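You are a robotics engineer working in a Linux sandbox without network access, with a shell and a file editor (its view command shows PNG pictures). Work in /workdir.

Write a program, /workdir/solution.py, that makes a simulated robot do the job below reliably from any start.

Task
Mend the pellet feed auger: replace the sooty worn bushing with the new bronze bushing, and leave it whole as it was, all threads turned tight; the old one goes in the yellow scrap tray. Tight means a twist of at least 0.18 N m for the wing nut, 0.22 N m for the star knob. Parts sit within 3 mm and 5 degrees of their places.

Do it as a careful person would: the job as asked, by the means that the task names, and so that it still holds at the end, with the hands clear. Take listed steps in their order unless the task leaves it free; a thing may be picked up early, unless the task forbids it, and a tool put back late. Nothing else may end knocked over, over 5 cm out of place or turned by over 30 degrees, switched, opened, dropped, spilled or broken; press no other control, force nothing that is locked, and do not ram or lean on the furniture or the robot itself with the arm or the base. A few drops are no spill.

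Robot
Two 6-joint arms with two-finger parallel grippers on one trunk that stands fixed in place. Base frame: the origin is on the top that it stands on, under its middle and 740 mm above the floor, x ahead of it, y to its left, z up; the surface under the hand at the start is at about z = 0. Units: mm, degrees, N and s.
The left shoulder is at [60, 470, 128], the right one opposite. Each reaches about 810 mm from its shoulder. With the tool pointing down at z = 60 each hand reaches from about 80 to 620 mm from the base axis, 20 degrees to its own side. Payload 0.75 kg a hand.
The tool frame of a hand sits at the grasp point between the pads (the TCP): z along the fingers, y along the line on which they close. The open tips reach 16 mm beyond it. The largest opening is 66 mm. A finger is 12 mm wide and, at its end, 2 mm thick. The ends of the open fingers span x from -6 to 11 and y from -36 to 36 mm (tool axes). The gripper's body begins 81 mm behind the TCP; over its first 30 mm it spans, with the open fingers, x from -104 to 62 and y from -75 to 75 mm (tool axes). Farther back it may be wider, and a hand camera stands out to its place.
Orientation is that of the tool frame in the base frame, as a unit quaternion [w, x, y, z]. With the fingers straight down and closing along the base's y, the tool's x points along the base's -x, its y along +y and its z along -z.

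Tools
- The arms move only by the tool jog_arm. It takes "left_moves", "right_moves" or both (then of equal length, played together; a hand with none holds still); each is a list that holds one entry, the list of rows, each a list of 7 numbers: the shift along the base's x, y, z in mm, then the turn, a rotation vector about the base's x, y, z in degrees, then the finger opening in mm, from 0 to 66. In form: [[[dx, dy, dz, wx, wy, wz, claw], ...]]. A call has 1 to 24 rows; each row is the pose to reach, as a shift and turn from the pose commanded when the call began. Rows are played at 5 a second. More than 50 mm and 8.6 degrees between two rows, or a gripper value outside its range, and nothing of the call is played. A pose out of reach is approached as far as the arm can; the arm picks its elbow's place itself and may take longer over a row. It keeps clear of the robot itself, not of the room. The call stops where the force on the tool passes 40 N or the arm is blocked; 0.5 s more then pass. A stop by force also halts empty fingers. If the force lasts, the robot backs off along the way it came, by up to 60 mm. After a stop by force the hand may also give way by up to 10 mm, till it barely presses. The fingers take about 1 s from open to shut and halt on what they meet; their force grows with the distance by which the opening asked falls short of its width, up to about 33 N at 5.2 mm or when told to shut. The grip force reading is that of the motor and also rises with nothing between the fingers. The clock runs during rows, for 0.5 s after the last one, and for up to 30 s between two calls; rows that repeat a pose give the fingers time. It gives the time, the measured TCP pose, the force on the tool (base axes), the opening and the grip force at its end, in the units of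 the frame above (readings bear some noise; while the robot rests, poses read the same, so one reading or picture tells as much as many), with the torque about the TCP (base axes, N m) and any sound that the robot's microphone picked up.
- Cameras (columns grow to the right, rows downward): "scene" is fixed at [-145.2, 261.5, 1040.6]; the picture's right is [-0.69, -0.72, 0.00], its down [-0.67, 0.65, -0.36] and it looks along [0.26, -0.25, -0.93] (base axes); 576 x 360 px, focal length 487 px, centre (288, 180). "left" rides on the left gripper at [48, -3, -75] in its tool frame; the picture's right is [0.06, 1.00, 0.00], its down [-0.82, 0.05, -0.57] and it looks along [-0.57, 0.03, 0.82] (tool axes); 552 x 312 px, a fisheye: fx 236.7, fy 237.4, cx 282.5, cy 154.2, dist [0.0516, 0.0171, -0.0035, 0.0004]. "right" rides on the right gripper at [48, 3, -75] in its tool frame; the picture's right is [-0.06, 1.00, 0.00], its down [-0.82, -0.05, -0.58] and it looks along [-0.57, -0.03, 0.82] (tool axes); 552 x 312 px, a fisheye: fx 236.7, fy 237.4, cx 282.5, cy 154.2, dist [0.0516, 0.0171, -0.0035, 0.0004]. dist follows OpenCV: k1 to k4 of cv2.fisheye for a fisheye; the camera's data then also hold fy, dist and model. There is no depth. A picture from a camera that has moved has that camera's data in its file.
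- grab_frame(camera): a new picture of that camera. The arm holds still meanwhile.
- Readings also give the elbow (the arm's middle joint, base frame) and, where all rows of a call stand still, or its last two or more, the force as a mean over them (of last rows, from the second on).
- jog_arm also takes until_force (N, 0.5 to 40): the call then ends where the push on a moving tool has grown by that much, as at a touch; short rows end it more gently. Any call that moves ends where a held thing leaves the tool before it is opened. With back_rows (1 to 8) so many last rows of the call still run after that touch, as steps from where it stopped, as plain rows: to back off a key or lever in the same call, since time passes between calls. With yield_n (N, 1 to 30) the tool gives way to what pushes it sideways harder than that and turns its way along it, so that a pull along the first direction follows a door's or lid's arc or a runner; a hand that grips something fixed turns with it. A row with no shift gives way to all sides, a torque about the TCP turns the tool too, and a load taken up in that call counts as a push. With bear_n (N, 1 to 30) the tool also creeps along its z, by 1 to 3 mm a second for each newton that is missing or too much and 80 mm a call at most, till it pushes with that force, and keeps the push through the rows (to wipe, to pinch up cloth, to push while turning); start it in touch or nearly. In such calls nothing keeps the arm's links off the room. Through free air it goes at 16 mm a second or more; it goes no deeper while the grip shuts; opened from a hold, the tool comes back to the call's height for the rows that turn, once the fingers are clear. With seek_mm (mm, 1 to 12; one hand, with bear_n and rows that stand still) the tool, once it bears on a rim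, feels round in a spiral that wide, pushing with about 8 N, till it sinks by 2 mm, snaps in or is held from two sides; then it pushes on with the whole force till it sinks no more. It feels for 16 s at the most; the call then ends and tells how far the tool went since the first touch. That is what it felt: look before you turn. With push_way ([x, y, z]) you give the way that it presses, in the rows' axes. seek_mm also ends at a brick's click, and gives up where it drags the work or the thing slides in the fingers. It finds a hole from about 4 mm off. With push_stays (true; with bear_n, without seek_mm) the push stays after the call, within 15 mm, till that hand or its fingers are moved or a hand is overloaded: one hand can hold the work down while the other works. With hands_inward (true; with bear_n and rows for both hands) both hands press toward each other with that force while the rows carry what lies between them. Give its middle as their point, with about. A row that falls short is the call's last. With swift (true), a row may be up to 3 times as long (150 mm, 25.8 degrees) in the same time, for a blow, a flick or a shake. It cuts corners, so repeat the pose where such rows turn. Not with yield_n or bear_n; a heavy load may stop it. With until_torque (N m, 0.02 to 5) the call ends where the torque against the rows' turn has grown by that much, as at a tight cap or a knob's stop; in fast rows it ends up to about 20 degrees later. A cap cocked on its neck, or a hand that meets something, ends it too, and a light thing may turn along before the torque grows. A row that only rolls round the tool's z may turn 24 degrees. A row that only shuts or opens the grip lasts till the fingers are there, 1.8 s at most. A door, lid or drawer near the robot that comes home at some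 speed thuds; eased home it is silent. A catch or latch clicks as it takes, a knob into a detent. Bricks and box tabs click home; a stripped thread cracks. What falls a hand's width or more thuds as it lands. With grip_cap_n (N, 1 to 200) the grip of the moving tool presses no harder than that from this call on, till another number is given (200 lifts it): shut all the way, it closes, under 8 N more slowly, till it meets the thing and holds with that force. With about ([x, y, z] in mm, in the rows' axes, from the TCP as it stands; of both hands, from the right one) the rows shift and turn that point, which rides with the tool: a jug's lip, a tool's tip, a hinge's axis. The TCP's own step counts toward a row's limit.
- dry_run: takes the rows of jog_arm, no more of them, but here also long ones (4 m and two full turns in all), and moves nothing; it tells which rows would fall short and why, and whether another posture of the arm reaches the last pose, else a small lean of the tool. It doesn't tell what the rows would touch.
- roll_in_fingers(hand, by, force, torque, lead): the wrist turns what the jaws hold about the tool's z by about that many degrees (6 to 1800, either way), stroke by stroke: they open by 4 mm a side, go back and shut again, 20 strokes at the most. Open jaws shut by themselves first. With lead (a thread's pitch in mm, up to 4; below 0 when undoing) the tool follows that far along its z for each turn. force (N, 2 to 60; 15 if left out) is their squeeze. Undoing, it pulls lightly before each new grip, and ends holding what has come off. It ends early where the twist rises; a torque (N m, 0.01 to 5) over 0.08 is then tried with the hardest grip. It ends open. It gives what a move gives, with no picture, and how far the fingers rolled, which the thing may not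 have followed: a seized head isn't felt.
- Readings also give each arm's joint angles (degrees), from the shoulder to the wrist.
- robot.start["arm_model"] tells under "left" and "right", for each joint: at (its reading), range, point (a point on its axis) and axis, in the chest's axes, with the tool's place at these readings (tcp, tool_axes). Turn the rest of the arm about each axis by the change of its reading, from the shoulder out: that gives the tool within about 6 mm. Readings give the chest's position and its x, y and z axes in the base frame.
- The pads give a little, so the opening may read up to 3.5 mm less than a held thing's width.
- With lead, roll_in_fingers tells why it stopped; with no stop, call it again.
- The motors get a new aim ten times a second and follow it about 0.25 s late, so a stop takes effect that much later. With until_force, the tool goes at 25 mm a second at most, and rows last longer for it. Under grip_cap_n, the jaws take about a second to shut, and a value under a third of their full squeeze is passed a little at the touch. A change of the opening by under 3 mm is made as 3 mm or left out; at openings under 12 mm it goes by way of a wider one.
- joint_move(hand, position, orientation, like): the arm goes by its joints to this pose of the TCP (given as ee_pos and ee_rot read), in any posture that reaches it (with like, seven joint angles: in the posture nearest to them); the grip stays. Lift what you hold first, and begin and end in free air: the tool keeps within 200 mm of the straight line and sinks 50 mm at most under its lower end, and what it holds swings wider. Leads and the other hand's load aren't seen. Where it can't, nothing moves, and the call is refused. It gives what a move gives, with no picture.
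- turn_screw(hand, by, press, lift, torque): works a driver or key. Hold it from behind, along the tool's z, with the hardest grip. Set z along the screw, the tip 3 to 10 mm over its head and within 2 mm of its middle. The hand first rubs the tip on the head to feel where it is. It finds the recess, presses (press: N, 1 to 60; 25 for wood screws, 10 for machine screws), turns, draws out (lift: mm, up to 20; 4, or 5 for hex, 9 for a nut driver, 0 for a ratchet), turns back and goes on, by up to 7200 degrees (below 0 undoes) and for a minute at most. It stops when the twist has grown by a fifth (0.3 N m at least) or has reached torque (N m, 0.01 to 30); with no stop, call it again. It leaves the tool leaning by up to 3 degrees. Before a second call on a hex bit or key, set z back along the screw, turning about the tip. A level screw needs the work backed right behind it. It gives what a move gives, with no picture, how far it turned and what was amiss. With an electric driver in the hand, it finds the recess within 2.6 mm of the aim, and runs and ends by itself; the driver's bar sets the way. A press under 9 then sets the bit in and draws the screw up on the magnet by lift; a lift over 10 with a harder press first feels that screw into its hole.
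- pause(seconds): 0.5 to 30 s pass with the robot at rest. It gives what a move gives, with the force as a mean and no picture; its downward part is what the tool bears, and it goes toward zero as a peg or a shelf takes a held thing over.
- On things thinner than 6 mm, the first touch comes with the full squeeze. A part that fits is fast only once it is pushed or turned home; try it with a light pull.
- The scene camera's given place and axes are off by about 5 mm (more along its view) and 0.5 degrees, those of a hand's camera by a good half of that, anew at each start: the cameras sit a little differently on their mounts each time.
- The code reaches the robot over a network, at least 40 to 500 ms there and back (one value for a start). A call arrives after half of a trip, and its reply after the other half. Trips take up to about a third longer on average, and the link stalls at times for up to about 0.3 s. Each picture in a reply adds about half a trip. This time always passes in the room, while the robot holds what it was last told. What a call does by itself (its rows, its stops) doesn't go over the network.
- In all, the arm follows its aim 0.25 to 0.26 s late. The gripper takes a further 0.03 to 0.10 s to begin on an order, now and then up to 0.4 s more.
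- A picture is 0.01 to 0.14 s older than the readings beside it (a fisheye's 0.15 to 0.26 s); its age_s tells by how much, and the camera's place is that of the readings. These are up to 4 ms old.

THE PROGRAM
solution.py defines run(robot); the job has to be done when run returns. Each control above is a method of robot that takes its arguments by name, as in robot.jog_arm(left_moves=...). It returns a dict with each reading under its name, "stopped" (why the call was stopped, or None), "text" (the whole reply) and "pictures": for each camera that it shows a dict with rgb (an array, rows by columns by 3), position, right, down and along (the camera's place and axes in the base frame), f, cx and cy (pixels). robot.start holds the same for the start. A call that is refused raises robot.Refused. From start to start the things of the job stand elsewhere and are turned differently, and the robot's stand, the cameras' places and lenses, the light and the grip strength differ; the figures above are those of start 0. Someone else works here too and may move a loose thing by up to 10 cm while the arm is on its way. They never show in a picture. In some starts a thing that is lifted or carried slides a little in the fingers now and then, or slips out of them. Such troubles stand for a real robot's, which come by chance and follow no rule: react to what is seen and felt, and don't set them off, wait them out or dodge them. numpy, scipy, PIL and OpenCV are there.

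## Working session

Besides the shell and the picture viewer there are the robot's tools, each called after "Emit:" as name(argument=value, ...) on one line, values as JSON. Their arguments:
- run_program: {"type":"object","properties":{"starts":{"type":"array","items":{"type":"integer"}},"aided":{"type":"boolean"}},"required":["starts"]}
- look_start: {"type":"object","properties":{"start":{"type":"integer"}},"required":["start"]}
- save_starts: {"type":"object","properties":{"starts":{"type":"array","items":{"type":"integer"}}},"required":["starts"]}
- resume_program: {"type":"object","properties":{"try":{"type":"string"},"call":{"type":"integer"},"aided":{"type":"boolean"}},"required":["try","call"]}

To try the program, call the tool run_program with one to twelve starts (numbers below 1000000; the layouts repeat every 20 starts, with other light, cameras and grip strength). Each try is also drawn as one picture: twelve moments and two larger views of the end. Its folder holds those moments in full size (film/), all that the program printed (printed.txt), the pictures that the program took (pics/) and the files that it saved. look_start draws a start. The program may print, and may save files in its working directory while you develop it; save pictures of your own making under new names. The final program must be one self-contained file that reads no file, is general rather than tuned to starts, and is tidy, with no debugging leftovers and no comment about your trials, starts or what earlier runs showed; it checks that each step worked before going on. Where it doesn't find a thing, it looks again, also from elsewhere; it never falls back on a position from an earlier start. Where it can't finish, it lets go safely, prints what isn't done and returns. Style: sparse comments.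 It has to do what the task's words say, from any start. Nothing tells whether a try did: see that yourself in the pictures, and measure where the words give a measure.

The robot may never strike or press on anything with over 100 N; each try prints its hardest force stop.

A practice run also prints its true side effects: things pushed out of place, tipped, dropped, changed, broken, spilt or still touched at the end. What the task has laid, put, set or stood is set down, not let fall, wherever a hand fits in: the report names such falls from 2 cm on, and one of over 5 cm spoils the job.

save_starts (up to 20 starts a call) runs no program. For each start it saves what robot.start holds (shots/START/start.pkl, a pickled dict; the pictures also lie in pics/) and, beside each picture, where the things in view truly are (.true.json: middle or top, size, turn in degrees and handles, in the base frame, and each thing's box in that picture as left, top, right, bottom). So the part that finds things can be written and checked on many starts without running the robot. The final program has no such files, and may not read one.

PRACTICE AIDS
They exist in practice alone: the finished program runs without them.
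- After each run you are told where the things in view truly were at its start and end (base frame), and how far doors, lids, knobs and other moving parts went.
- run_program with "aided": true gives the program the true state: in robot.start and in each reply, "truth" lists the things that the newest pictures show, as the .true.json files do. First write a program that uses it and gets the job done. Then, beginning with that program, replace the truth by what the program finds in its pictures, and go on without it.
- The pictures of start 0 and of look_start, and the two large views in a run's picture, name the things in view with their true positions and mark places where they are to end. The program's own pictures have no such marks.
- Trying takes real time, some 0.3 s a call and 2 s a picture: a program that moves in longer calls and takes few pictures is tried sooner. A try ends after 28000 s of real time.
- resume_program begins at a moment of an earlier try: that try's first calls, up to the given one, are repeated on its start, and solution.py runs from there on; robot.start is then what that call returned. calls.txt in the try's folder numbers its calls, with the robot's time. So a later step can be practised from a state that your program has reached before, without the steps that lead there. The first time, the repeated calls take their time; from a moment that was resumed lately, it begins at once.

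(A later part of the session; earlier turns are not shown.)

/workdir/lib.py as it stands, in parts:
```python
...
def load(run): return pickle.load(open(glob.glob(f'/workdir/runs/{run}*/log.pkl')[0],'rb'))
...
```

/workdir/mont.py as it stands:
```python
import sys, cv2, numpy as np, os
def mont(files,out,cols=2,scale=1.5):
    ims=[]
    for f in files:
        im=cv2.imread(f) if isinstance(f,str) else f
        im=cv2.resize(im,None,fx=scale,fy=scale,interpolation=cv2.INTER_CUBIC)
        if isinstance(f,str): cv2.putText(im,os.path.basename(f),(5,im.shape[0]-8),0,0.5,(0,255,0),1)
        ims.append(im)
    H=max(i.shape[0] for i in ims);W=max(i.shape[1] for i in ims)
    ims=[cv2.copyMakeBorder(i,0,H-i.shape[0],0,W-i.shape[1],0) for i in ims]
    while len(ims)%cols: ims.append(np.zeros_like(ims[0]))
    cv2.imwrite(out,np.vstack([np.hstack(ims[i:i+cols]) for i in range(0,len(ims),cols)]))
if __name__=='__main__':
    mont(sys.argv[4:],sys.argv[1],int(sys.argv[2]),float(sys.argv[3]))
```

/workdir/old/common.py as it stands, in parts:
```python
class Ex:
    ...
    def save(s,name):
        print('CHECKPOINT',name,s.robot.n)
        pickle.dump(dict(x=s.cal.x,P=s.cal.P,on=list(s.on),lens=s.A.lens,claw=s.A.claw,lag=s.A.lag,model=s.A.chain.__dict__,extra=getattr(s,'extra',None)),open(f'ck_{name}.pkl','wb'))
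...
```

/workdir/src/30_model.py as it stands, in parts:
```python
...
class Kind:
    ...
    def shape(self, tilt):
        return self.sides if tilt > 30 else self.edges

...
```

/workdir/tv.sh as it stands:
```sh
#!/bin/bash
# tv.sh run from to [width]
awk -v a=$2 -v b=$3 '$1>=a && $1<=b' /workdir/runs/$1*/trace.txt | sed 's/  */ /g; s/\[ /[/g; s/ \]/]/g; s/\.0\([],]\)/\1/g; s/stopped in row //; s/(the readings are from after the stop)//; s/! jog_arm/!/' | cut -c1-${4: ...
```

View /workdir/runs/056_start218/film.png

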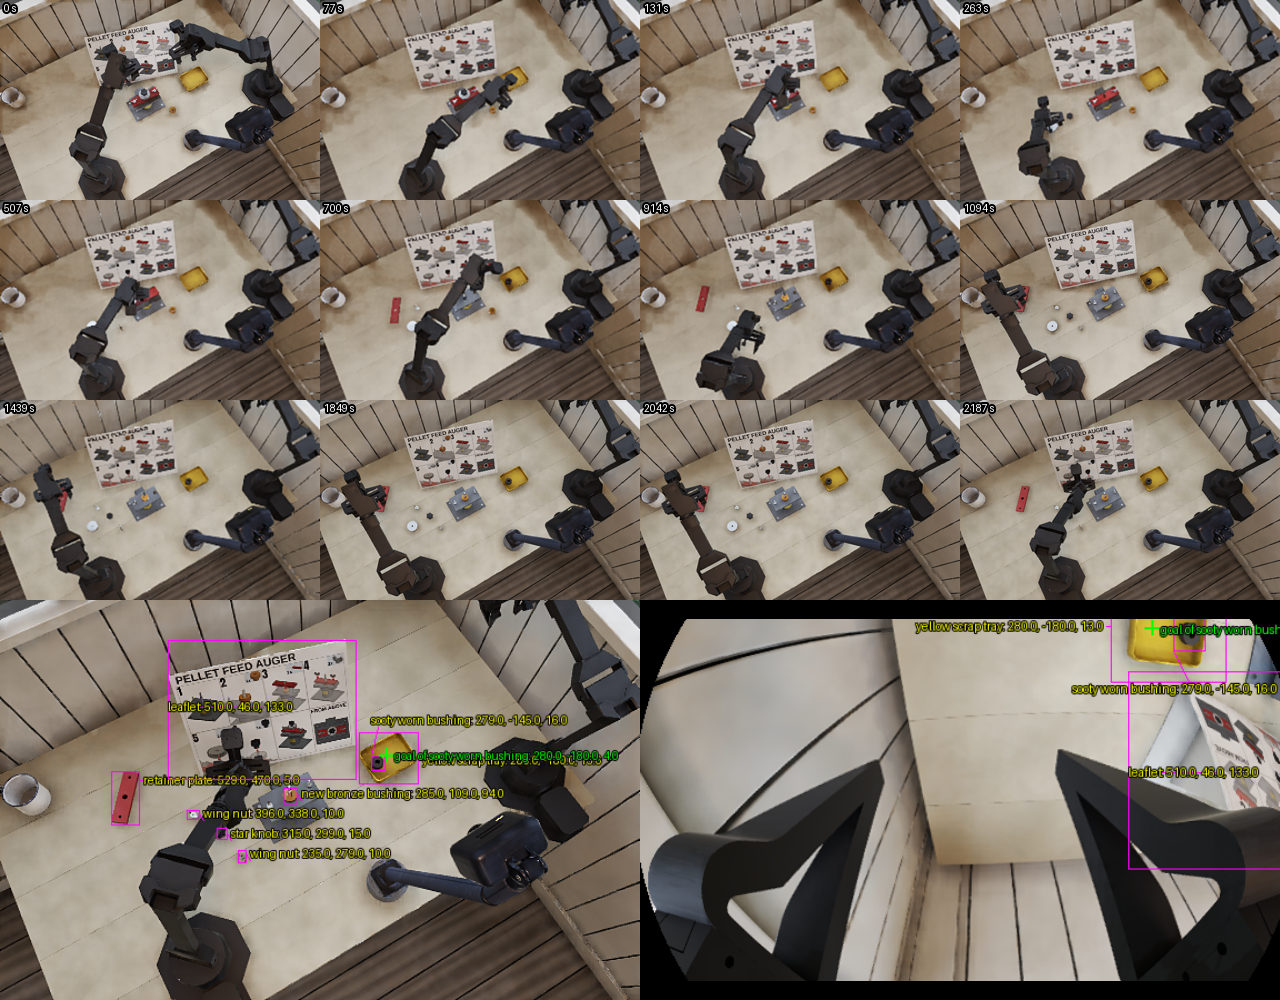

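```bash
cd /workdir && ./tv.sh 056_start212 168 240 150 | grep -v ' mv \|auger True' | head -50; echo; ./tv.sh 056_start212 595 780 150 | grep -v ' mv \|auger True' | head -70
```

```text
169 296s pic 31 held gear [-2.4 0. 19.4] y-45 t12 T168 moved [-1. 0. 0.3 0.5 0.4 0.] n 1 share 0.98 []
170 300s ! ['heard: thud', '8 (left hand): the held thing left the tool; ']
170 300s MISHAP 2 the drive gear slipped out of the fingers
175 305s pic 32 part gear [128. 64. 150.3] y88 t0 T0 moved [0.6 0.2 0.3 -0. 0. 2.2] n 6 share 0.14 []
184 318s perch drive gear 0.31 (array([30., -11., 145.]), 94) []
197 341s perch drive gear 0.38 (array([-41., -11., 144.]), 86) []
206 358s perch drive gear 0.30 (array([41., -11., 145.]), 94) []
209 368s blobs drive gear [42] [220. 120.] [64. -288.] [260. 116.] [68. -248.] [168. -256.]
212 371s pic 43 part gear [214.4 122.5 -0.1] y10 t0 T0 moved [0.9 -1.4 -0.1 -0. 0. 10.] n 3 share 0.98 []
212 371s pic 43 part gear [219.2 91.9 28.] y91 t90 T90 moved [0.5 -0.3 -0. -0. -0. 1.5] n 4 share 0.31 []
216 378s pic 44 part gear [215.1 121.8 0.2] y10 t0 T0 moved [2. 0.6 0.2 -0. -0. -9.8] n 3 share 1.00 []
216 378s pic 44 part gear [216.3 135.4 27.2] y-94 t90 T90 moved [-0.1 -0.6 -0.8 0. 0. 0.6] n 4 share 0.33 []
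216 378s STEP 3 take off the second wing nut
221 387s pic 45 part nut [128.4 9.2 117.] y90 t0 T0 moved [0.1 0.4 1. -0. 0. -15.6] n 12 share 0.86 []
224 390s shut second wing nut 14.40
229 398s shut second wing nut 12.90
232 406s shut second wing nut 12.10
236 414s shut second wing nut 12.10
237 416s ! ['9 (left hand): the held thing left the tool; ']
237 416s MISHAP 3 the second wing nut does not turn

596 1096s shut second wing nut 12.10
597 1098s ! ['7 (left hand): the torque grew by the amount asked; ']
598 1099s twist 0.43 -2.71
599 1100s twist 0.50 -3.19
600 1100s twist 0.61 -3.74
602 1103s STEP 11 fit the drive gear
602 1103s RESCUE drive gear
610 1124s MISHAP 11 the fingers are held up
621 1137s blobs drive gear [77] [216. 120.]
626 1152s pic 78 part gear [214.1 122.1 0.4] y10 t0 T0 moved [0.7 -0.5 0.4 -0. 0. 10.2] n 3 share 0.98 []
626 1152s pic 78 part gear [218. 120.5 27.9] y121 t90 T90 moved [-0.2 0. -0.1 0. 0. 1.] n 4 share 0.28 []
630 1158s pic 79 part gear [215.2 121.4 0.1] y10 t0 T0 moved [2.4 0.6 0.1 -0. 0. -9.9] n 3 share 1.00 []
630 1158s pic 79 part gear [178. 135.4 26.7] y8 t90 T90 moved [-36. -3.2 -1.3 -0. 0. -91.7] n 4 share 0.20 []
630 1158s RESCUE drive gear
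640 1184s ! ['5 (left hand): the held thing left the tool; ']
640 1184s MISHAP 11 the drive gear slipped out of the fingers
653 1199s pic 80 part gear [127.1 63.8 150.4] y90 t0 T0 moved [-0.3 -0.1 0.4 0. -0. 4.5] n 6 share 0.15 []
664 1214s perch drive gear 0.31 (array([-30., -11., 145.]), 86) []
677 1238s perch drive gear 0.45 (array([-34., -11., 144.]), 94) []
686 1255s perch drive gear 0.30 (array([42., -11., 144.]), 86) []
690 1265s blobs drive gear [90] [204. 120.]
694 1270s pic 91 part gear [200. 116.1 1.4] y1 t0 T0 moved [-0.1 1.3 1.4 -0. 0. 0.6] n 3 share 0.45 []
694 1270s pic 91 part gear [199.3 141. 25.6] y-58 t90 T90 moved [2.9 -2.1 -2.4 0. -0. -12.5] n 4 share 0.20 []
694 1270s blobs drive gear [90] [204. 120.] [324. -44.] [412. -84.] [324. 124.] [320. 36.]
698 1278s blobs drive gear [92] [204. 120.]
702 1285s pic 93 part gear [199.8 116. 1.2] y0 t0 T0 moved [-0.3 1.2 1.2 -0. 0. 0.5] n 3 share 0.44 []
702 1285s pic 93 part gear [206.4 133.2 27.2] y122 t90 T90 moved [0.2 -0.2 -0.8 -0. 0. 2.1] n 4 share 0.21 []
702 1285s blobs drive gear [92] [204. 120.] [316. 4.] [328. 136.] [320. 56.] [380. 164.]
720 1310s pic 99 auger False 0.00 0 corr [0. 0. 0. 0. 0. 0.] at [348. 390.9 332.9] y-66 t20
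720 1310s blobs drive gear [94, 95, 96, 97, 98, 99] [204. 124.] [60. 60.] [104. -44.] [128. -388.] [28. -384.]
725 1321s pic 100 part gear [92.5 -9. 0.8] y3 t0 T0 moved [-1.1 1.2 0.8 -0. -0. 2.5] n 3 share 0.20 []
725 1321s pic 100 part gear [66.1 1. 28.6] y-91 t90 T90 moved [-0.8 15.3 0.6 0. -0. 163.7] n 4 share 0.29 []
730 1334s pic 101 part gear [89.4 -383.6 -0.1] y4 t0 T0 moved [-2.2 0.5 -0.1 0. 0. -5.7] n 3 share 0.13 []
730 1334s pic 101 part gear [129.2 -348.9 28.] y-45 t90 T90 moved [-14. 12.7 -0. 0. 0. 164.7] n 4 share 0.11 []
730 1334s blobs drive gear [94, 95, 96, 97, 98, 99] [204. 120.] [104. -44.] [332. 140.] [316. -4.] [312. 336.]
736 1354s pic 102 part gear [368.7 140.1 -0.1] y7 t0 T0 moved [-2.3 2.7 -0.1 -0. -0. 7.2] n 3 share 0.24 []
736 1354s pic 102 part gear [363.7 132.2 27.7] y-137 t90 T90 moved [8. 11.4 -0.3 0. -0. 178.1] n 4 share 0.31 []
743 1377s pic 103 part gear [321.3 31.3 0.4] y2 t0 T0 moved [-1.2 -2.4 0.4 -0. -0. -3.] n 3 share 0.28 []
743 1377s pic 103 part gear [300.7 37.3 27.7] y-27 t90 T90 moved [-19.5 57.7 -0.3 -0. 0. 137.8] n 4 share 0.31 []
759 1398s blobs drive gear [104, 105, 106, 107, 108] [104. 220.] [200. 96.] [224. 128.] [64. 340.] [152. -8.]
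764 1408s pic 109 part gear [115.6 180.8 0.2] y10 t0 T0 moved [-0.1 -0.2 0.2 -0. -0. 10.5] n 3 share 0.12 []
764 1408s pic 109 part gear [94.2 188.8 27.7] y-179 t90 T90 moved [-17.9 -1.8 -0.3 -0. 0. -14.2] n 4 share 0.20 []
769 1414s pic 110 part gear [65.5 342.9 -0.1] y1 t0 T0 moved [-7.6 -36.1 -0.1 -0. 0. -4.1] n 3 share 0.13 []
769 1414s pic 110 part gear [89.2 336.5 28.5] y-178 t90 T90 moved [1.3 0.4 0.5 0. -0. 1.8] n 4 share 0.20 []
774 1424s pic 111 part gear [164.5 22.5 0.2] y6 t0 T0 moved [0.8 0.6 0.2 -0. 0. 1.4] n 3 share 0.27 []
774 1424s pic 111 part gear [117. 8. 27.9] y-76 t90 T90 moved [-0.7 1.5 -0.1 0. -0. -0.7] n 4 share 0.22 []
774 1424s blobs drive gear [104, 105, 106, 107, 108] [104. 220.] [204. 96.] [428. 416.] [296. 36.] [324. 396.]
776 1434s RESCUE drive gear
```

```bash
cd /workdir && ./tv.sh 056_start212 602 650 170 | grep -v 'auger True' | grep -v '^61[2-9]\|^62[0-9]'; grep -n 'force' runs/056_start212/trace.txt | cut -c1-200; cat lib.py | head -60
```

```text
602 1103s mv [128.1 12.3 169.] y-39 t13 err [1.9 -0.4 -2.1 0. -0.5 -0.1] op 25.40 F [0.3 -1.2 -6.3] tw -0.02
602 1103s STEP 11 fit the drive gear
602 1103s RESCUE drive gear
604 1118s mv [194.8 156.2 140.6] y94 t28 err [-0.7 0.4 0.9 0.2 -0. -0.3] op 65.50 F [5.4 -7.1 0.6] tw -0.11
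605 1119s mv [218.4 127.6 60.6] y94 t29 err [0.9 0.5 0.8 0. 0.1 0.2] op 65.50 F [-3.8 6.1 0.] tw -0.04
606 1120s mv [214.5 124.6 27.8] y93 t29 err [-3.1 -2.3 2.9 -0.3 -0.3 -0.8] op 65.50 F [-1.5 -1.3 8.2] tw -0.07
607 1121s mv [214.3 124.4 26.9] y93 t29 err [-3.3 -2.6 2. -0.5 -0.4 -0.8] op 65.50 F [-2.9 1.4 9.6] tw -0.05
608 1122s mv [213.2 125.4 25.6] y93 t28 err [-4.4 -1.6 0.8 -0.1 -0.5 -1.] op 65.50 F [-6.4 2.2 9.2] tw -0.03
609 1123s mv [213.6 125.2 25.9] y93 t29 err [-4. -1.8 1.1 -0.2 0.2 -0.6] op 65.10 F [-7.6 4.8 8.6] tw -0.12
610 1124s mv [214.4 124.5 26.] y93 t29 err [-3.2 -2.4 1.1 -0.2 0.3 -0.2] op 64.70 F [-8.4 4.7 10.3] tw -0.02
610 1124s MISHAP 11 the fingers are held up
611 1124s mv [220.3 128.2 46.5] y95 t29 err [6. 3.7 0.5 0.2 -0.3 1.2] op 65.50 F [-0.7 0.6 -6.4] tw 0.06
630 1158s pic 79 part gear [215.2 121.4 0.1] y10 t0 T0 moved [2.4 0.6 0.1 -0. 0. -9.9] n 3 share 1.00 []
630 1158s pic 79 part gear [178. 135.4 26.7] y8 t90 T90 moved [-36. -3.2 -1.3 -0. 0. -91.7] n 4 share 0.20 []
630 1158s RESCUE drive gear
631 1170s mv [205.5 167.1 157.8] y-86 t25 err [-0.2 1. 0.1 0.2 -0.1 0.5] op 65.50 F [0.8 -1.2 -5.7] tw 0.02
632 1174s mv [198.6 156.4 177.9] y94 t28 err [3. 1. -1.7 0.3 0.1 0.3] op 65.50 F [-4.6 5.4 -3.4] tw -0.07
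633 1175s mv [217.8 128.5 58.4] y94 t29 err [0.2 1.9 -1.3 0. 0. -0.1] op 65.50 F [-5. 6.9 1.] tw -0.07
634 1177s mv [217. 125.8 25.7] y93 t29 err [-0.5 -0.8 0.9 -0.4 0. -0.3] op 64.70 F [-2. 1.2 11.6] tw -0.03
635 1178s mv [217.1 125.8 25.6] y93 t29 err [-0.5 -0.8 0.9 -0.1 -0.3 -0.4] op 64.70 F [-5.6 7. 9.2] tw -0.06
636 1178s mv [217.2 125.8 25.6] y93 t29 err [-0.4 -0.8 0.9 -0.2 -0.1 -0.3] op 64.70 F [-2.6 1.9 11.8] tw 0.03
637 1179s mv [217.2 125.8 25.6] y93 t29 err [-0.4 -0.8 0.9 -0.2 -0.1 -0.3] op 64.70 F [-4.8 2.1 10.4] tw -0.14
638 1180s mv [217.2 125.8 25.6] y93 t29 err [-0.4 -0.8 0.9 -0.2 -0.1 -0.2] op 64.70 F [-2.8 0.4 13.5] tw -0.14
640 1184s ! ['5 (left hand): the held thing left the tool; ']
640 1184s mv [232.6 131.8 60.5] y97 t28 err [1.7 1.5 -0.3 0.5 -0.1 0.8] op 0.00 F [-0.8 1.5 0.1] tw 0.02
640 1184s MISHAP 11 the drive gear slipped out of the fingers
641 1185s mv [232.4 130.7 61.3] y97 t29 err [-0.2 -1.1 0.8 -0.4 0.1 -0.1] op 14.00 F [0. -0.3 0.6] tw -0.05
642 1186s mv [232.6 130.4 82.1] y97 t29 err [0.2 -0.3 0.8 -0.2 0. 0.2] op 14.00 F [0.7 -0.1 -6.5] tw 0.07
643 1187s mv [232.8 129.8 102.8] y97 t29 err [0.2 -0.6 0.6 -0.3 -0.2 0.2] op 14.00 F [1.1 -0.1 -7.] tw 0.05
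644 1188s mv [233.1 128.4 124.3] y97 t29 err [0.3 -1.4 1.6 -0.4 -0. 0.1] op 14.00 F [-0.7 -1. -5.7] tw 0.06
645 1188s mv [233.5 126.8 145.7] y97 t30 err [0.4 -1.6 1.4 -0.3 0.3 -0.] op 14.00 F [0.7 -1.3 -6.2] tw 0.03
646 1190s mv [234. 125.9 167.1] y97 t30 err [0.5 -0.9 1.4 -0.3 -0. 0.2] op 14.00 F [-0.1 -0.5 -6.] tw 0.04
647 1190s mv [233.5 124.7 188.7] y97 t30 err [-0.5 -1.2 1.6 -0.3 -0.1 -0.3] op 14.00 F [0. -1.6 -5.2] tw -0.06
649 1193s mv [235.4 127.9 269.2] y98 t30 err [-0.1 1.5 0.8 0. -0.1 0.7] op 65.50 F [0.4 -1.5 -5.3] tw 0.03
650 1197s mv [150.6 50.6 265.6] y-35 t20 err [2. -1.3 -3.3 0.5 -0.1 0.6] op 65.50 F [-5.4 16.2 -9.2] tw -0.03
892:923 1724s ! jog_arm ['stopped in row 15 (left hand): the force on the tool passed its limit at 40 N (the readings are from after the stop); ']
import glob,pickle,json,sys
exec(''.join(open(f).read() for f in sorted(glob.glob('/workdir/src/*.py'))))
from mont import mont
np.set_printoptions(precision=2, suppress=True, linewidth=200)
def logview(e):
    v=View.__new__(View);v.rgb=e['rgb'];v.height,v.width=v.rgb.shape[:2];v.f=e['f'];v.c=e['c'];v.k=e['k'];v.pose=v.read=e['pose'];v.tool=e['tool'];v.opening=e['op']
    v.lab=cv2.GaussianBlur(cv2.cvtColor(v.rgb.astype(np.float32)/255,cv2.COLOR_RGB2LAB),(0,0),0.6);v.mask_fingers(inv(v.tool)@v.pose,v.opening);v.known=np.zeros_like(v.masked);return v
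def load(run): return pickle.load(open(glob.glob(f'/workdir/runs/{run}*/log.pkl')[0],'rb'))
def ortho(v,T,half,px=400):
    g=(np.arange(px)+.5)/px*2*half-half;P=np.stack([*np.meshgrid(g,-g),np.zeros((px,px))],-1)
    return v.sample(v.pixels(carry(T,P)),v.rgb)[:,:,::-1].copy()
def plot(series,w=600,h=220,title=''):
    im=np.full((h,w,3),255,np.uint8);xs=np.concatenate([s[0] for s in series]);ys=np.concatenate([s[1] for s in series])
    x0,x1,y0,y1=xs.min(),xs.max()+1e-9,ys.min(),ys.max()+1e-9
    f=lambda x,y:(int(45+(x-x0)/(x1-x0)*(w-55)),int(h-18-(y-y0)/(y1-y0)*(h-28)))
    for y in np.linspace(y0,y1,5): cv2.line(im,f(x0,y),f(x1,y),(220,220,220));cv2.putText(im,'%.2f'%y,(0,f(x0,y)[1]+4),0,.38,(0,0,0))
    for x in np.linspace(x0,x1,5): cv2.line(im,f(x,y0),f(x,y1),(220,220,220));cv2.putText(im,'%.1f'%x,(f(x,y0)[0]-18,h-4),0,.38,(0,0,0))
    for s,c in zip(series,[(200,0,0),(0,0,255),(0,160,0),(160,0,160),(0,160,160)]):
        p=[f(x,y) for x,y in zip(s[0],s[1])]
        for a in p: cv2.circle(im,a,2,c,-1)
        if len(s)>2: cv2.polylines(im,[np.array(p)],False,c)
    cv2.putText(im,title,(50,20),0,.5,(0,0,0));return im
def scenes():
    out=[]
    for f in sorted(glob.glob('/workdir/runs/*/scene.pkl')):
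        pic,th,qs,start=pickle.load(open(f,'rb'));out.append((f.split('/')[-2].split('start')[1],pic,th,qs,start))
    return out
def allscenes():
    out=[(n,View(p),th) for n,p,th,qs,st in scenes()]
    for n in range(20):
        st=pickle.load(open(f'/workdir/shots/{n}/start.pkl','rb'));th={}
        for f in glob.glob(f'/workdir/shots/{n}/pics/*.true.json'):
            j=json.load(open(f))
            for t in (j if isinstance(j,list) else j.get('things',j)): th[t['name']]=t
        out.append((str(n),View(st['pictures']['scene']),th))
    return out
def anyview(e):
    if e['tool'] is not None: return logview(e)
    v=View.__new__(View);v.rgb=e['rgb'];v.height,v.width=v.rgb.shape[:2];v.f=e['f'];v.c=e['c'];v.k=e['k'];v.pose=v.read=e['pose']
    v.lab=cv2.GaussianBlur(cv2.cvtColor(v.rgb.astype(np.float32)/255,cv2.COLOR_RGB2LAB),(0,0),0.6);v.masked=v.known=np.zeros((v.height,v.width),bool);return v
class FakeRobot:
    class Refused(Exception): pass
class _Unpk(pickle.Unpickler):
    def persistent_load(s, k): return FakeRobot() if k == 'ROBOT' else globals()[k]
    def find_class(s, m, n): return globals()[n] if n in globals() and 'numpy' not in m else super().find_class(m, n)
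def ck(run, name):
    return _Unpk(open(glob.glob(f'/workdir/runs/{run}*/{name}.pkl')[0], 'rb')).load()[0].up()
def up(job):
    for a in job.arms:
        a.width=getattr(a,'width',0.);c=a.chain;tool,axes,points=c.links(np.zeros(6));c.sense=np.sign(axes[0,2]);c.bones=points[2]-points[1],norm(points[4]-points[2]),norm(tool[:3,3]-points[4])
    for p in job.parts: p.lifted_at=getattr(p,'lifted_at',0.);p.aloft=getattr(p,'aloft',False);p.threaded=getattr(p,'threaded',False)
    return job
Job.up=up
def overlay(v, shape, T, camera=None, zoom=3, box=None, colour=(0,255,0)):
    cam = inv(T) @ (v.pose if camera is None else camera)
    P,_=seen_edges(v,shape,cam,(),1.5);uv=v.pixels(P,cam)
    c=np.median(uv,0).astype(int);r=box or int(np.abs(uv-c).max()+15)
    im=cv2.copyMakeBorder(v.rgb[:,:,::-1],r+300,r+300,r+300,r+300,0)[c[1]+300:c[1]+300+2*r,c[0]+300:c[0]+300+2*r]
    z=zoom if box else 330/(2*r)
    im=cv2.resize(im,(int(round(2*r*z)),)*2,interpolation=cv2.INTER_CUBIC)
```

```bash
cd /workdir && python3 - <<'E'
import pickle,numpy as np
from PIL import Image
L=pickle.load(open('runs/056_start212/log.pkl','rb'))
M=pickle.load(open('runs/056_start216/log.pkl','rb'))
ims=[L[i]['rgb'] for i in (43,79,91,93)]+[M[i]['rgb'] for i in (len(M)-1,)]
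ims=[np.pad(i,((0,360-i.shape[0]),(0,576-i.shape[1]),(0,0))) for i in ims]+[L[-1]['rgb']]
Image.fromarray(np.vstack([np.hstack(ims[i:i+2]) for i in (0,2,4)])).save('/tmp/m.png')
E
```

```text
(no output)
```

View /tmp/m.png

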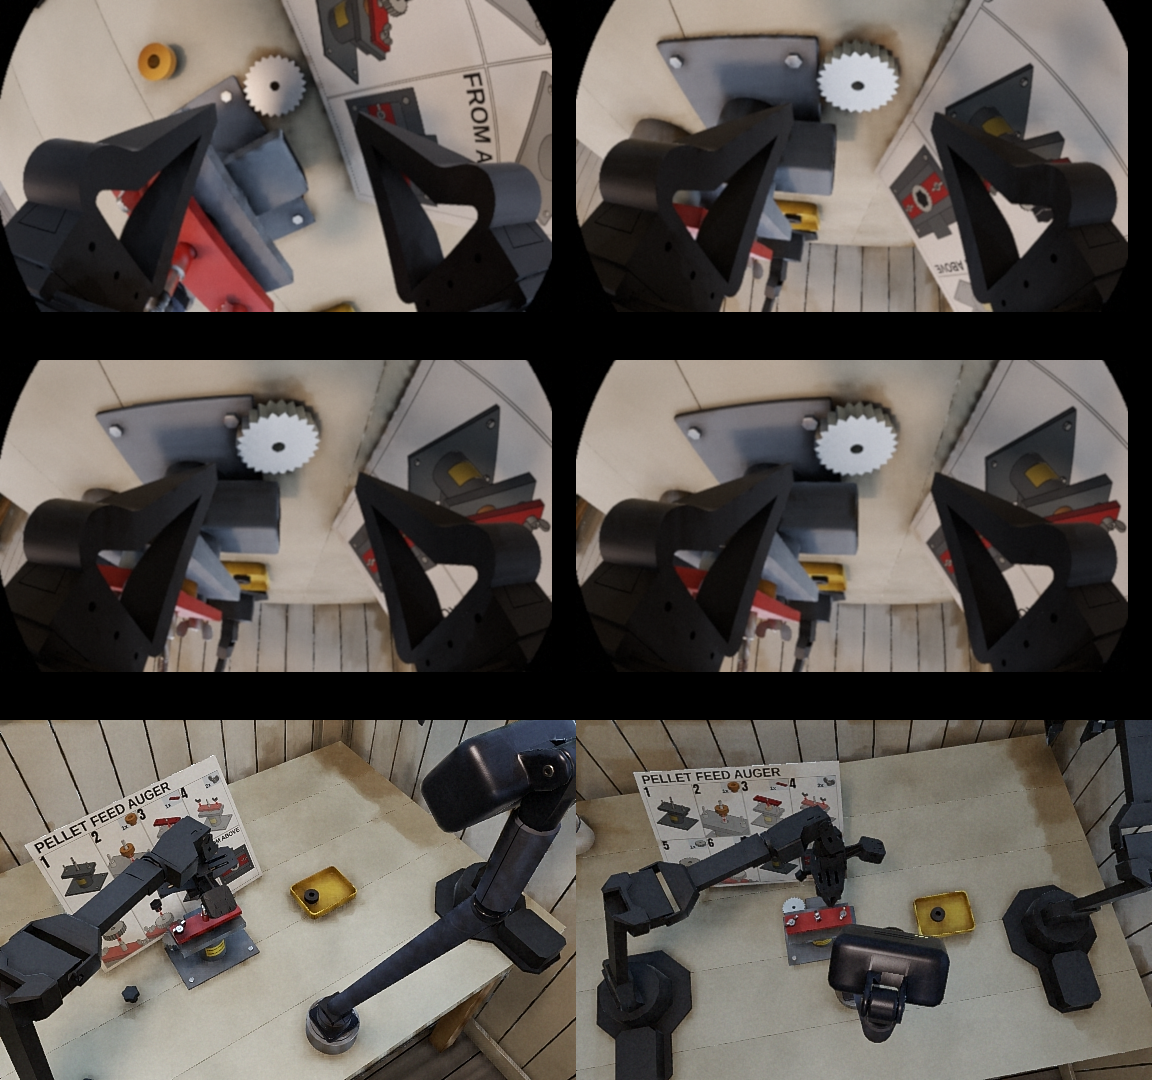

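```bash
cd /workdir && F='grep -v  mv \|auger True\|part nut.*share 0.[0-5]'; ./tv.sh 056_start241 455 484 170 | grep -v 'auger True' | tail -32; ./tv.sh 056_start241 485 706 150 | grep -v ' mv \|auger True\|part nut.*share 0.[0-5]' | head -40
```

```text
457 782s gate MISS [-1.2 0.2] 0.70 next [-0.9 -1.8]
458 783s mv [128.8 -58.2 146.7] y166 t42 err [0.3 0.5 -1. 0. 0. 0.] op 12.90 F [0.1 1.3 -6.] tw 0.05
460 784s pic 66 held nut [-1.1 0. 24.2] y3 t42 T138 moved [-0.1 -0. 0.3 0. 0.2 -0.2] n 5 share 0.66 []
460 784s pic 66 held nut [-1.1 0. 24.2] y3 t42 T138 moved [3.9 -0. 0.3 0. 0.2 -0.2] n 30 share 0.66 []
460 784s pic 66 held nut [-2.1 0.1 23.5] y2 t58 T122 moved [4.5 0.1 -0.1 -0. 24. -0.2] n 120 share 0.63 []
461 787s mv [132.8 -58.3 147.9] y166 t42 err [1.8 -0.1 -1.3 0.1 -0.4 -0.1] op 12.90 F [-5.2 -9.1 -1.7] tw 0.01
462 788s mv [130.8 -57.5 148.9] y166 t42 err [-0.3 0.7 -0.3 0.1 0.1 -0.] op 12.90 F [-3.3 -8.2 -2.2] tw 0.04
463 789s mv [131.1 -57.9 148.8] y166 t42 err [0. 0.3 -0.4 -0. -0.1 0.1] op 12.90 F [1.9 5.1 -2.] tw -0.03
464 790s mv [131.4 -60. 140.3] y166 t42 err [1.3 0.5 0.6 0.2 0. -0.3] op 12.90 F [0.1 1. 3.6] tw 0.04
464 790s gate passed [-2.6 -2.1] 0.70 next [-1.8 -1.8]
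465 791s mv [132.1 -59.7 137.5] y166 t42 err [1. -0.6 1.5 0. -0.1 -0.2] op 12.90 F [-4.1 -10.6 2.4] tw -0.00
466 794s mv [119.2 -58.9 145.] y-14 t42 err [-0.4 -2.9 -1.2 -0.6 0.2 0.3] op 12.90 F [-4.5 -9. -4.5] tw -0.05
467 798s ! ['heard: thud']
467 798s mv [125.7 -56.1 141.8] y166 t42 err [3.2 0.7 0.8 -0. -0. -0.6] op 44.80 F [1.1 1.9 3.9] tw 0.02
468 798s mv [121.8 -55.8 140.4] y166 t42 err [-0.7 0.9 -0.6 -0. -0.1 -0.2] op 44.80 F [4.6 9.1 0.3] tw 0.02
469 800s shut first wing nut 5.20
469 800s MISHAP 9 the fingers lost the first wing nut
470 801s mv [122. -54.8 140.3] y166 t42 err [0.1 0.1 0.1 0. -0. 0.1] op 19.20 F [-0.3 -0.6 -1.5] tw -0.02
471 802s mv [121.8 -55.5 159.8] y166 t42 err [-0.1 -0.7 -0.5 -0. -0.1 0.2] op 19.20 F [-0.1 1.4 -5.2] tw -0.02
472 803s mv [122.5 -56.5 178.6] y166 t42 err [0.6 -0.9 -1.1 0. 0. 0.1] op 19.20 F [-0.5 1.9 -5.5] tw -0.04
473 805s mv [122.8 -58.7 218.7] y167 t42 err [0.4 -2.2 -0. 0.1 -0.5 0.6] op 32.20 F [0.9 2. -5.] tw 0.04
474 809s mv [117.7 -54. 218.9] y-16 t18 err [1.1 -0.1 1.9 0.3 -0.1 -0.] op 32.20 F [1.9 5.3 -2.6] tw 0.03
475 810s mv [115.4 -55.2 177.4] y-16 t18 err [-1. -1.4 0.4 -0.1 0.1 0.1] op 32.20 F [1.3 1.7 3.4] tw 0.00
477 811s pic 67 part nut [112.3 -52.7 121.2] y1 t0 T0 moved [-0.6 0.1 -0.6 -0. -0. 1.4] n 12 share 0.18 []
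478 813s mv [115.6 -53.1 142.8] y-16 t18 err [-0.8 0.7 0.9 -0. 0.2 0.1] op 32.20 F [-0.2 1.4 4.4] tw 0.01
479 814s mv [117.4 -53.8 141.] y-16 t18 err [1. 0. -0.9 0.1 0. -0.] op 32.20 F [3.5 9.7 0.3] tw -0.04
480 814s mv [117. -54.9 141.1] y-16 t18 err [0.6 -1.1 -0.8 -0.1 0.2 0.] op 32.20 F [0.4 0.8 -5.7] tw 0.01
481 815s mv [116.9 -54. 142.7] y-16 t18 err [0.5 -0.2 0.8 -0.1 0.1 0.] op 32.20 F [1.2 2.4 -4.4] tw -0.00
482 817s shut first wing nut 5.20
482 817s MISHAP 9 the fingers missed the first wing nut
483 818s mv [116.6 -53.6 143.1] y-16 t18 err [0.1 0.4 0. 0.1 -0. -0.] op 19.20 F [1.4 6.2 1.6] tw 0.03
484 819s mv [116.9 -53.6 163.1] y-16 t18 err [0.3 -0. 0. 0. -0.1 -0.3] op 19.20 F [0.7 2.3 -5.7] tw 0.01
496 835s perch first wing nut 0.42 (array([32., 18., 128.]), 33) []
505 853s perch first wing nut 0.43 (array([13., 20., 126.]), 6) []
514 871s perch first wing nut 0.44 (array([-22., -31., 129.]), 33) []
517 882s blobs first wing nut [78] [120. -232.] [52. -24.] [112. -372.] [144. -404.]
529 910s blobs first wing nut [78] [120. -232.] [52. -24.] [112. -372.] [144. -404.]
532 916s blobs first wing nut [82] [112. -228.] [52. -20.] [128. 256.] [88. 256.] [36. -364.]
540 933s pic 84 part nut [42.5 -15.4 7.3] y-29 t90 T90 moved [-22.8 3.2 0.6 -10.8 38.5 88.1] n 4 share 0.64 []
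548 946s pic 86 part nut [105.8 251.9 -0.4] y1 t0 T0 moved [15.5 -1.5 -0.4 0. -0. -14.2] n 4 share 0.76 []
551 950s pic 87 part nut [95.5 251.4 -0.3] y1 t0 T0 moved [7.8 -1.8 -0.3 0. -0. -15.1] n 4 share 0.73 []
551 950s blobs first wing nut [82] [112. -228.] [52. -20.] [128. 256.] [88. 256.] [36. -364.]
556 961s pic 89 auger False 0.00 0 corr [0. 0. 0. 0. 0. 0.] at [195.6 5.1 304.2] y75 t10
568 974s blobs first wing nut [88, 89, 90, 91, 92, 93] [52. 4.] [52. -56.] [164. 196.] [152. 256.]
572 981s pic 94 part nut [60.8 -25.4 6.9] y-27 t90 T90 moved [-0.4 0.8 0.2 0. -0. 2.6] n 4 share 0.63 []
572 981s pic 94 part nut [51.3 -26.4 11.6] y134 t63 T117 moved [-1.5 0. 0.4 0. -0. -1.4] n 4 share 0.67 []
581 1000s pic 96 part nut [165.6 230.5 -0.1] y91 t0 T0 moved [25. 5.9 -0.1 -0. -0. 46.] n 4 share 0.67 []
584 1006s blobs first wing nut [88, 89, 90, 91, 92, 93] [52. 4.] [52. -56.] [164. 196.] [152. 256.]
599 1026s blobs first wing nut [98, 99, 100, 101, 102] [208. -288.] [108. -288.] [116. -28.] [68. -24.] [76. -364.]
611 1047s blobs first wing nut [98, 99, 100, 101, 102] [208. -288.] [108. -288.] [116. -28.] [68. -24.] [76. -364.]
619 1065s RESCUE first wing nut
625 1081s MISHAP 9 the first wing nut slipped out of the fingers
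639 1102s perch first wing nut 0.41 (array([33., 18., 128.]), 35) []
648 1119s perch first wing nut 0.43 (array([15., 20., 126.]), 6) []
657 1136s perch first wing nut 0.43 (array([-29., -31., 129.]), 33) []
660 1146s blobs first wing nut [118]
660 1146s blobs first wing nut [118]
663 1149s blobs first wing nut [119] [112. -376.] [152. 260.] [80. 272.] [52. 4.]
670 1162s pic 121 part nut [125.1 252.1 -0.] y1 t0 T0 moved [-4.8 -1.4 -0. 0. 0. -14.4] n 4 share 0.72 []
673 1167s pic 122 part nut [98.8 251.8 -0.4] y0 t0 T0 moved [-27.7 -1.6 -0.4 0. -0. -15.1] n 4 share 0.64 []
676 1171s blobs first wing nut [119] [112. -376.] [152. 260.] [80. 272.] [52. 4.]
681 1182s pic 125 auger False 0.00 0 corr [0. 0. 0. 0. 0. 0.] at [194.4 6. 306.6] y75 t10
693 1195s blobs first wing nut [124, 125, 126, 127, 128, 129] [52. -56.] [88. 272.] [164. 184.] [72. 128.]
702 1212s pic 131 part nut [92.8 251.5 0.1] y0 t0 T0 moved [-14.7 -1. 0.1 0. -0. -164.7] n 4 share 0.70 []
705 1216s pic 132 part nut [94.3 251.8 -0.2] y1 t0 T0 moved [23.6 34. -0.2 -0. -0. -104.5] n 4 share 0.72 []
705 1216s RESCUE first wing nut
705 1216s MISHAP 9 no hand can get at the first wing nut
```

```bash
cd /workdir && ./tv.sh 056_start240 315 326 150 | grep -v ' mv \|auger True\|part nut.*share 0.[0-5]'; ./tv.sh 056_start240 438 452 150 | grep -v 'auger True'; ./tv.sh 056_start240 452 1400 130 | grep -v ' mv \|auger True\|part nut.*share 0.[0-5]\|blobs\|perch' | head -60
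```

```text
315 558s blobs first wing nut [38] [224. 344.] [108. 140.] [148. 140.] [328. 288.] [244. 44.]
320 565s pic 39 part nut [215.3 349.5 6.1] y-118 t90 T90 moved [-0.8 3.9 -0.9 0. 0. -13.1] n 4 share 0.69 []
320 565s pic 39 part nut [216.7 348.2 12.4] y-133 t63 T117 moved [-2.5 -2.4 1.1 -0. -0. 16.7] n 4 share 0.82 []
325 574s FOUND [217. 349. 11.] T117
325 574s STEP 5 take off the retainer plate
439 745s pic 58 part plate [140.8 61.1 106.5] y90 t0 T0 moved [0.7 0.6 0.5 0. 0. -0.2] n 1 share 0.99 []
439 745s STEP 9 fit the first wing nut
439 745s RESCUE first wing nut
440 776s mv [143.4 60.8 208.8] y-91 t6 err [1.2 0.1 3.6 -0.5 -0.2 -0.1] op 39.80 F [0.9 0.2 -5.6] tw 0.00
441 779s mv [247. 284.5 212.5] y-131 t0 err [1.2 -1.4 0.4 -0.1 -0.3 0.1] op 39.80 F [5.2 -5.8 4.3] tw -0.03
442 781s mv [225. 343.5 54.7] y-131 t0 err [1.5 0.1 2.2 0. 0.1 -0.] op 39.80 F [0.5 -0.9 4.6] tw 0.03
443 782s mv [223.7 343.9 18.8] y-131 t0 err [0.1 0.6 1.3 -0.1 0.2 0.1] op 39.80 F [1.3 -0.1 5.4] tw -0.07
444 783s mv [223.2 343.2 17.] y-132 t0 err [-0.4 -0.1 -0.5 0.1 -0.1 -0.5] op 39.80 F [1.9 -0.2 5.] tw 0.04
446 786s mv [224.7 341.9 52.5] y-132 t0 err [1.7 -1.5 0.7 -0.1 0. -0.] op 13.30 F [-0.6 0.4 -6.9] tw -0.02
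447 791s mv [247.6 283.5 213.6] y-131 t0 err [0.9 -0.7 1.4 -0.1 -0.2 0.1] op 13.30 F [-4.4 4.9 -5.5] tw -0.01
448 795s mv [190.7 -45.2 212.9] y-60 t0 err [-0.7 -0.2 0.8 -0.3 0.1 -0.] op 13.60 F [-4.8 18.2 -7.4] tw -0.01
449 797s mv [199.5 -81.9 52.3] y-60 t0 err [-0.6 -1.9 -0.1 -0.1 0. 0.2] op 13.60 F [2. -4.5 4.4] tw 0.03
450 799s mv [200.3 -79.6 16.9] y-60 t0 err [0.3 0.4 -0.6 -0.1 0. 0.1] op 13.60 F [-0.1 -0.4 3.5] tw 0.01
451 801s mv [200.4 -79.9 17.2] y-60 t0 err [0.1 -0.3 0.3 -0.1 -0.1 -0.] op 27.50 F [1.1 -2.8 -1.8] tw -0.01
452 802s mv [200.7 -80.6 55.6] y-60 t0 err [0.3 -0.7 3.4 -0.3 0. -0.1] op 27.50 F [-0.1 -0.8 -7.1] tw -0.04
474 840s pic 64 part nut [201.9 -89.3 12.5] y-28 t63 T117 moved [-14. -3.5 1.3 -0. 0. -88.1] n 4 share 0.71 []
479 854s pic 65 part nut [203. -89.7 11.2] y-30 t63 T117 moved [-2.7 -15.1 0. -0. -0. 147.9] n 4 share 0.60 []
496 884s pic 69 part nut [202.3 -88.8 12.2] y-27 t63 T117 moved [-5.8 5.9 1. 0. -0. -27.5] n 4 share 0.64 []
499 889s pic 70 part nut [203.4 -89.7 10.8] y-29 t63 T117 moved [-3.8 -14.5 -0.4 -0. 0. 148.5] n 4 share 0.66 []
530 934s pic 79 part nut [130.8 -299.8 0.1] y0 t0 T0 moved [-20.1 0.3 0.1 0. -0. -14.9] n 4 share 0.64 []
541 955s pic 82 part nut [150.2 -0.7 0.] y161 t0 T0 moved [0. 2.4 0. -0. -0. -3.7] n 4 share 0.72 []
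541 955s pic 82 part nut [107.1 4.7 6.7] y-89 t90 T90 moved [-5.7 7.7 0. 0. -0. 30.7] n 4 share 1.00 []
546 961s pic 83 part nut [145.8 -11.4 -0.2] y-0 t0 T0 moved [2.1 8.2 -0.2 -0. 0. 29.2] n 4 share 0.70 []
591 1037s MISHAP 9 the first wing nut is not to be found
601 1057s pic 96 part nut [200.2 -88.9 13.2] y-29 t63 T117 moved [3.4 -1.6 2. 0. 0. 16.] n 4 share 0.79 []
606 1065s pic 97 part nut [201.3 -88.8 11.5] y-30 t63 T117 moved [-4.3 -14.6 0.2 -0. 0. 149.3] n 4 share 0.62 []
606 1065s RESCUE first wing nut
682 1231s pic 112 part nut [129.3 -299. 0.] y-1 t0 T0 moved [-0.8 1.1 0. -0. -0. -15.5] n 4 share 0.62 []
741 1325s pic 127 part nut [396.3 411. 11.2] y-153 t63 T117 moved [74.3 54. -0. -0. -0. -62.6] n 4 share 0.67 []
746 1350s MISHAP 9 the first wing nut is not to be found
872 1563s MISHAP 9 the first wing nut is not to be found
890 1601s ! ['heard: thud']
925 1652s pic 172 part nut [135.4 -299. -0.1] y-0 t0 T0 moved [-15.5 1.1 -0.1 -0. -0. -15.1] n 4 share 0.60 []
933 1668s pic 174 part nut [159.5 -4.2 0.1] y11 t0 T0 moved [52.5 -23.2 0.1 -0. -0. -79.1] n 4 share 0.60 []
933 1668s pic 174 part nut [107.4 1. 6.5] y1 t90 T90 moved [1.1 0.2 -0.1 0. 0. 1.5] n 4 share 0.86 []
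938 1674s pic 175 part nut [137. -23.3 11.3] y1 t63 T117 moved [60.4 -4.8 0. 0. -0. 104.1] n 4 share 0.64 []
984 1775s pic 187 part nut [349.1 538. 7.4] y-149 t90 T90 moved [-0.4 -0.2 0.7 -0. -0. 1.2] n 4 share 0.67 []
989 1789s pic 188 part nut [350.3 538.8 7.4] y-148 t90 T90 moved [0.3 0.1 0.4 15.3 9.5 1.2] n 4 share 0.84 []
989 1789s RESCUE first wing nut
1009 1867s pic 190 part nut [27.4 183.7 7.3] y33 t90 T90 moved [3.1 -0.8 0.6 0. -0. -12.4] n 4 share 0.77 []
1009 1867s pic 190 part nut [34.7 187.3 11.7] y121 t63 T117 moved [-4.8 14.6 0.4 -0. -0. 60.5] n 4 share 0.64 []
1014 1875s pic 191 part nut [28.1 184.8 6.6] y36 t90 T90 moved [-1. 0.4 -0. -29.8 -20.2 2.9] n 4 share 0.81 []
1019 1912s pic 192 part nut [27.8 183.9 8.3] y34 t90 T90 moved [1.7 1.1 1.6 -0. 0. -1.5] n 2 share 0.68 []
1021 1915s shut first wing nut 32.00
1024 1918s pic 193 held nut [12.8 -0.2 3.7] y122 t54 T54 moved [0.7 -0.3 -1.5 -0.2 -0. 2.6] n 1 share 0.66 []
1024 1918s pic 193 held nut [12.8 -0.2 3.7] y122 t54 T54 moved [4.7 -0.3 -1.5 -0.2 -0. 2.6] n 6 share 0.66 []
1024 1918s pic 193 held nut [12.5 -0.2 6.] y125 t62 T62 moved [3.6 -0.3 -0.9 0.5 -0.2 1.1] n 24 share 0.70 []
1029 1931s pic 194 held nut [13.5 -0.4 2.1] y122 t54 T54 moved [0.7 -0.2 -1.5 -0.3 -0.3 0.2] n 1 share 0.83 []
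1035 1937s pic 195 part nut [255.9 -170.6 8.7] y120 t90 T90 moved [-1. 0.9 1.7 -0. 0. 0.2] n 2 share 0.68 []
1040 1956s pic 196 part nut [256.2 -173.2 8.6] y121 t90 T90 moved [-0.7 -0.5 -0.2 -0. 0. 1.2] n 2 share 0.73 []
1043 1959s shut first wing nut 31.60
1044 1961s ! ['3 (right hand): the held thing left the tool; ']
1044 1961s MISHAP 9 the first wing nut slipped out of the fingers
1094 2048s pic 208 part nut [253.1 -159.1 10.9] y25 t63 T117 moved [15. -9.9 -0.3 -0. -0. 175.1] n 4 share 0.67 []
1099 2055s pic 209 part nut [253.4 -160.2 10.8] y25 t63 T117 moved [3.3 1.5 -0.4 -0. 0. 14.4] n 4 share 0.69 []
1099 2055s RESCUE first wing nut
1118 2125s pic 211 part nut [241. -144.2 11.3] y36 t63 T117 moved [12.9 -11.6 0.1 -0. -0. 155.6] n 4 share 0.66 []
1123 2132s pic 212 part nut [242.4 -143.1 5.7] y-59 t90 T90 moved [-0. -0.1 -1.3 -0. 0. -2.4] n 4 share 0.60 []
1123 2132s pic 212 part nut [241.6 -145.1 12.] y38 t63 T117 moved [11.3 -12. 0.8 -0. -0. 167.6] n 4 share 0.68 []
1123 2132s RESCUE first wing nut
1147 2205s pic 214 part nut [243.1 -143.1 11.1] y14 t63 T117 moved [14.3 -12.5 -0.2 -0. -0. 178.9] n 4 share 0.72 []
1152 2212s pic 215 part nut [244.1 -144.2 11.2] y15 t63 T117 moved [3.3 1.1 -0. 0. -0. 15.7] n 4 share 0.65 []
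1152 2212s RESCUE first wing nut
1173 2281s pic 217 part nut [243.9 -131. 7.4] y113 t90 T90 moved [1.8 0.7 0.7 0. 0. 7.6] n 4 share 0.71 []
1178 2296s pic 218 part nut [244. -131.9 6.9] y114 t90 T90 moved [9.2 -21.3 0.3 50.8 21.8 -170.1] n 4 share 0.69 []
1186 2335s shut first wing nut 32.00
1189 2337s pic 220 held nut [-12.1 -0.2 5.8] y-129 t66 T66 moved [-0.8 -0.2 -0.8 -0. -0. -0.5] n 1 share 0.51 []
1189 2337s pic 220 held nut [-16. -0.7 10.8] y-128 t66 T66 moved [-0.7 -0.7 4.2 0. -0.1 0.1] n 6 share 0.64 []
1189 2337s pic 220 held nut [-14.6 -0.4 7.8] y-122 t58 T58 moved [-0.1 -0.4 2.7 0.1 -0.1 -0.7] n 24 share 0.57 []
1194 2348s pic 221 held nut [-15.9 -0.9 10.7] y-128 t66 T66 moved [0.1 -0.2 -0.1 0. -0.1 0.8] n 1 share 0.58 []
1194 2348s pic 221 held nut [-15.9 -0.9 10.7] y-128 t66 T66 moved [4.1 -0.2 -0.1 0. -0.1 0.8] n 6 share 0.58 []
1194 2348s pic 221 held nut [-18. -0.7 12.5] y-122 t58 T58 moved [1.6 -0. 3.9 0.1 0.4 -0.1] n 24 share 0.61 []
1202 2357s pic 222 part nut [249.2 -173.7 7.] y-30 t90 T90 moved [0.3 0.2 -0. 0. 0. 0.1] n 2 share 0.61 []
1207 2372s pic 223 part nut [248.7 -175.1 5.6] y-29 t90 T90 moved [-0.5 -0.5 -1.4 -0. -0. 0.8] n 2 share 0.74 []
1213 2378s shut first wing nut 32.00
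```

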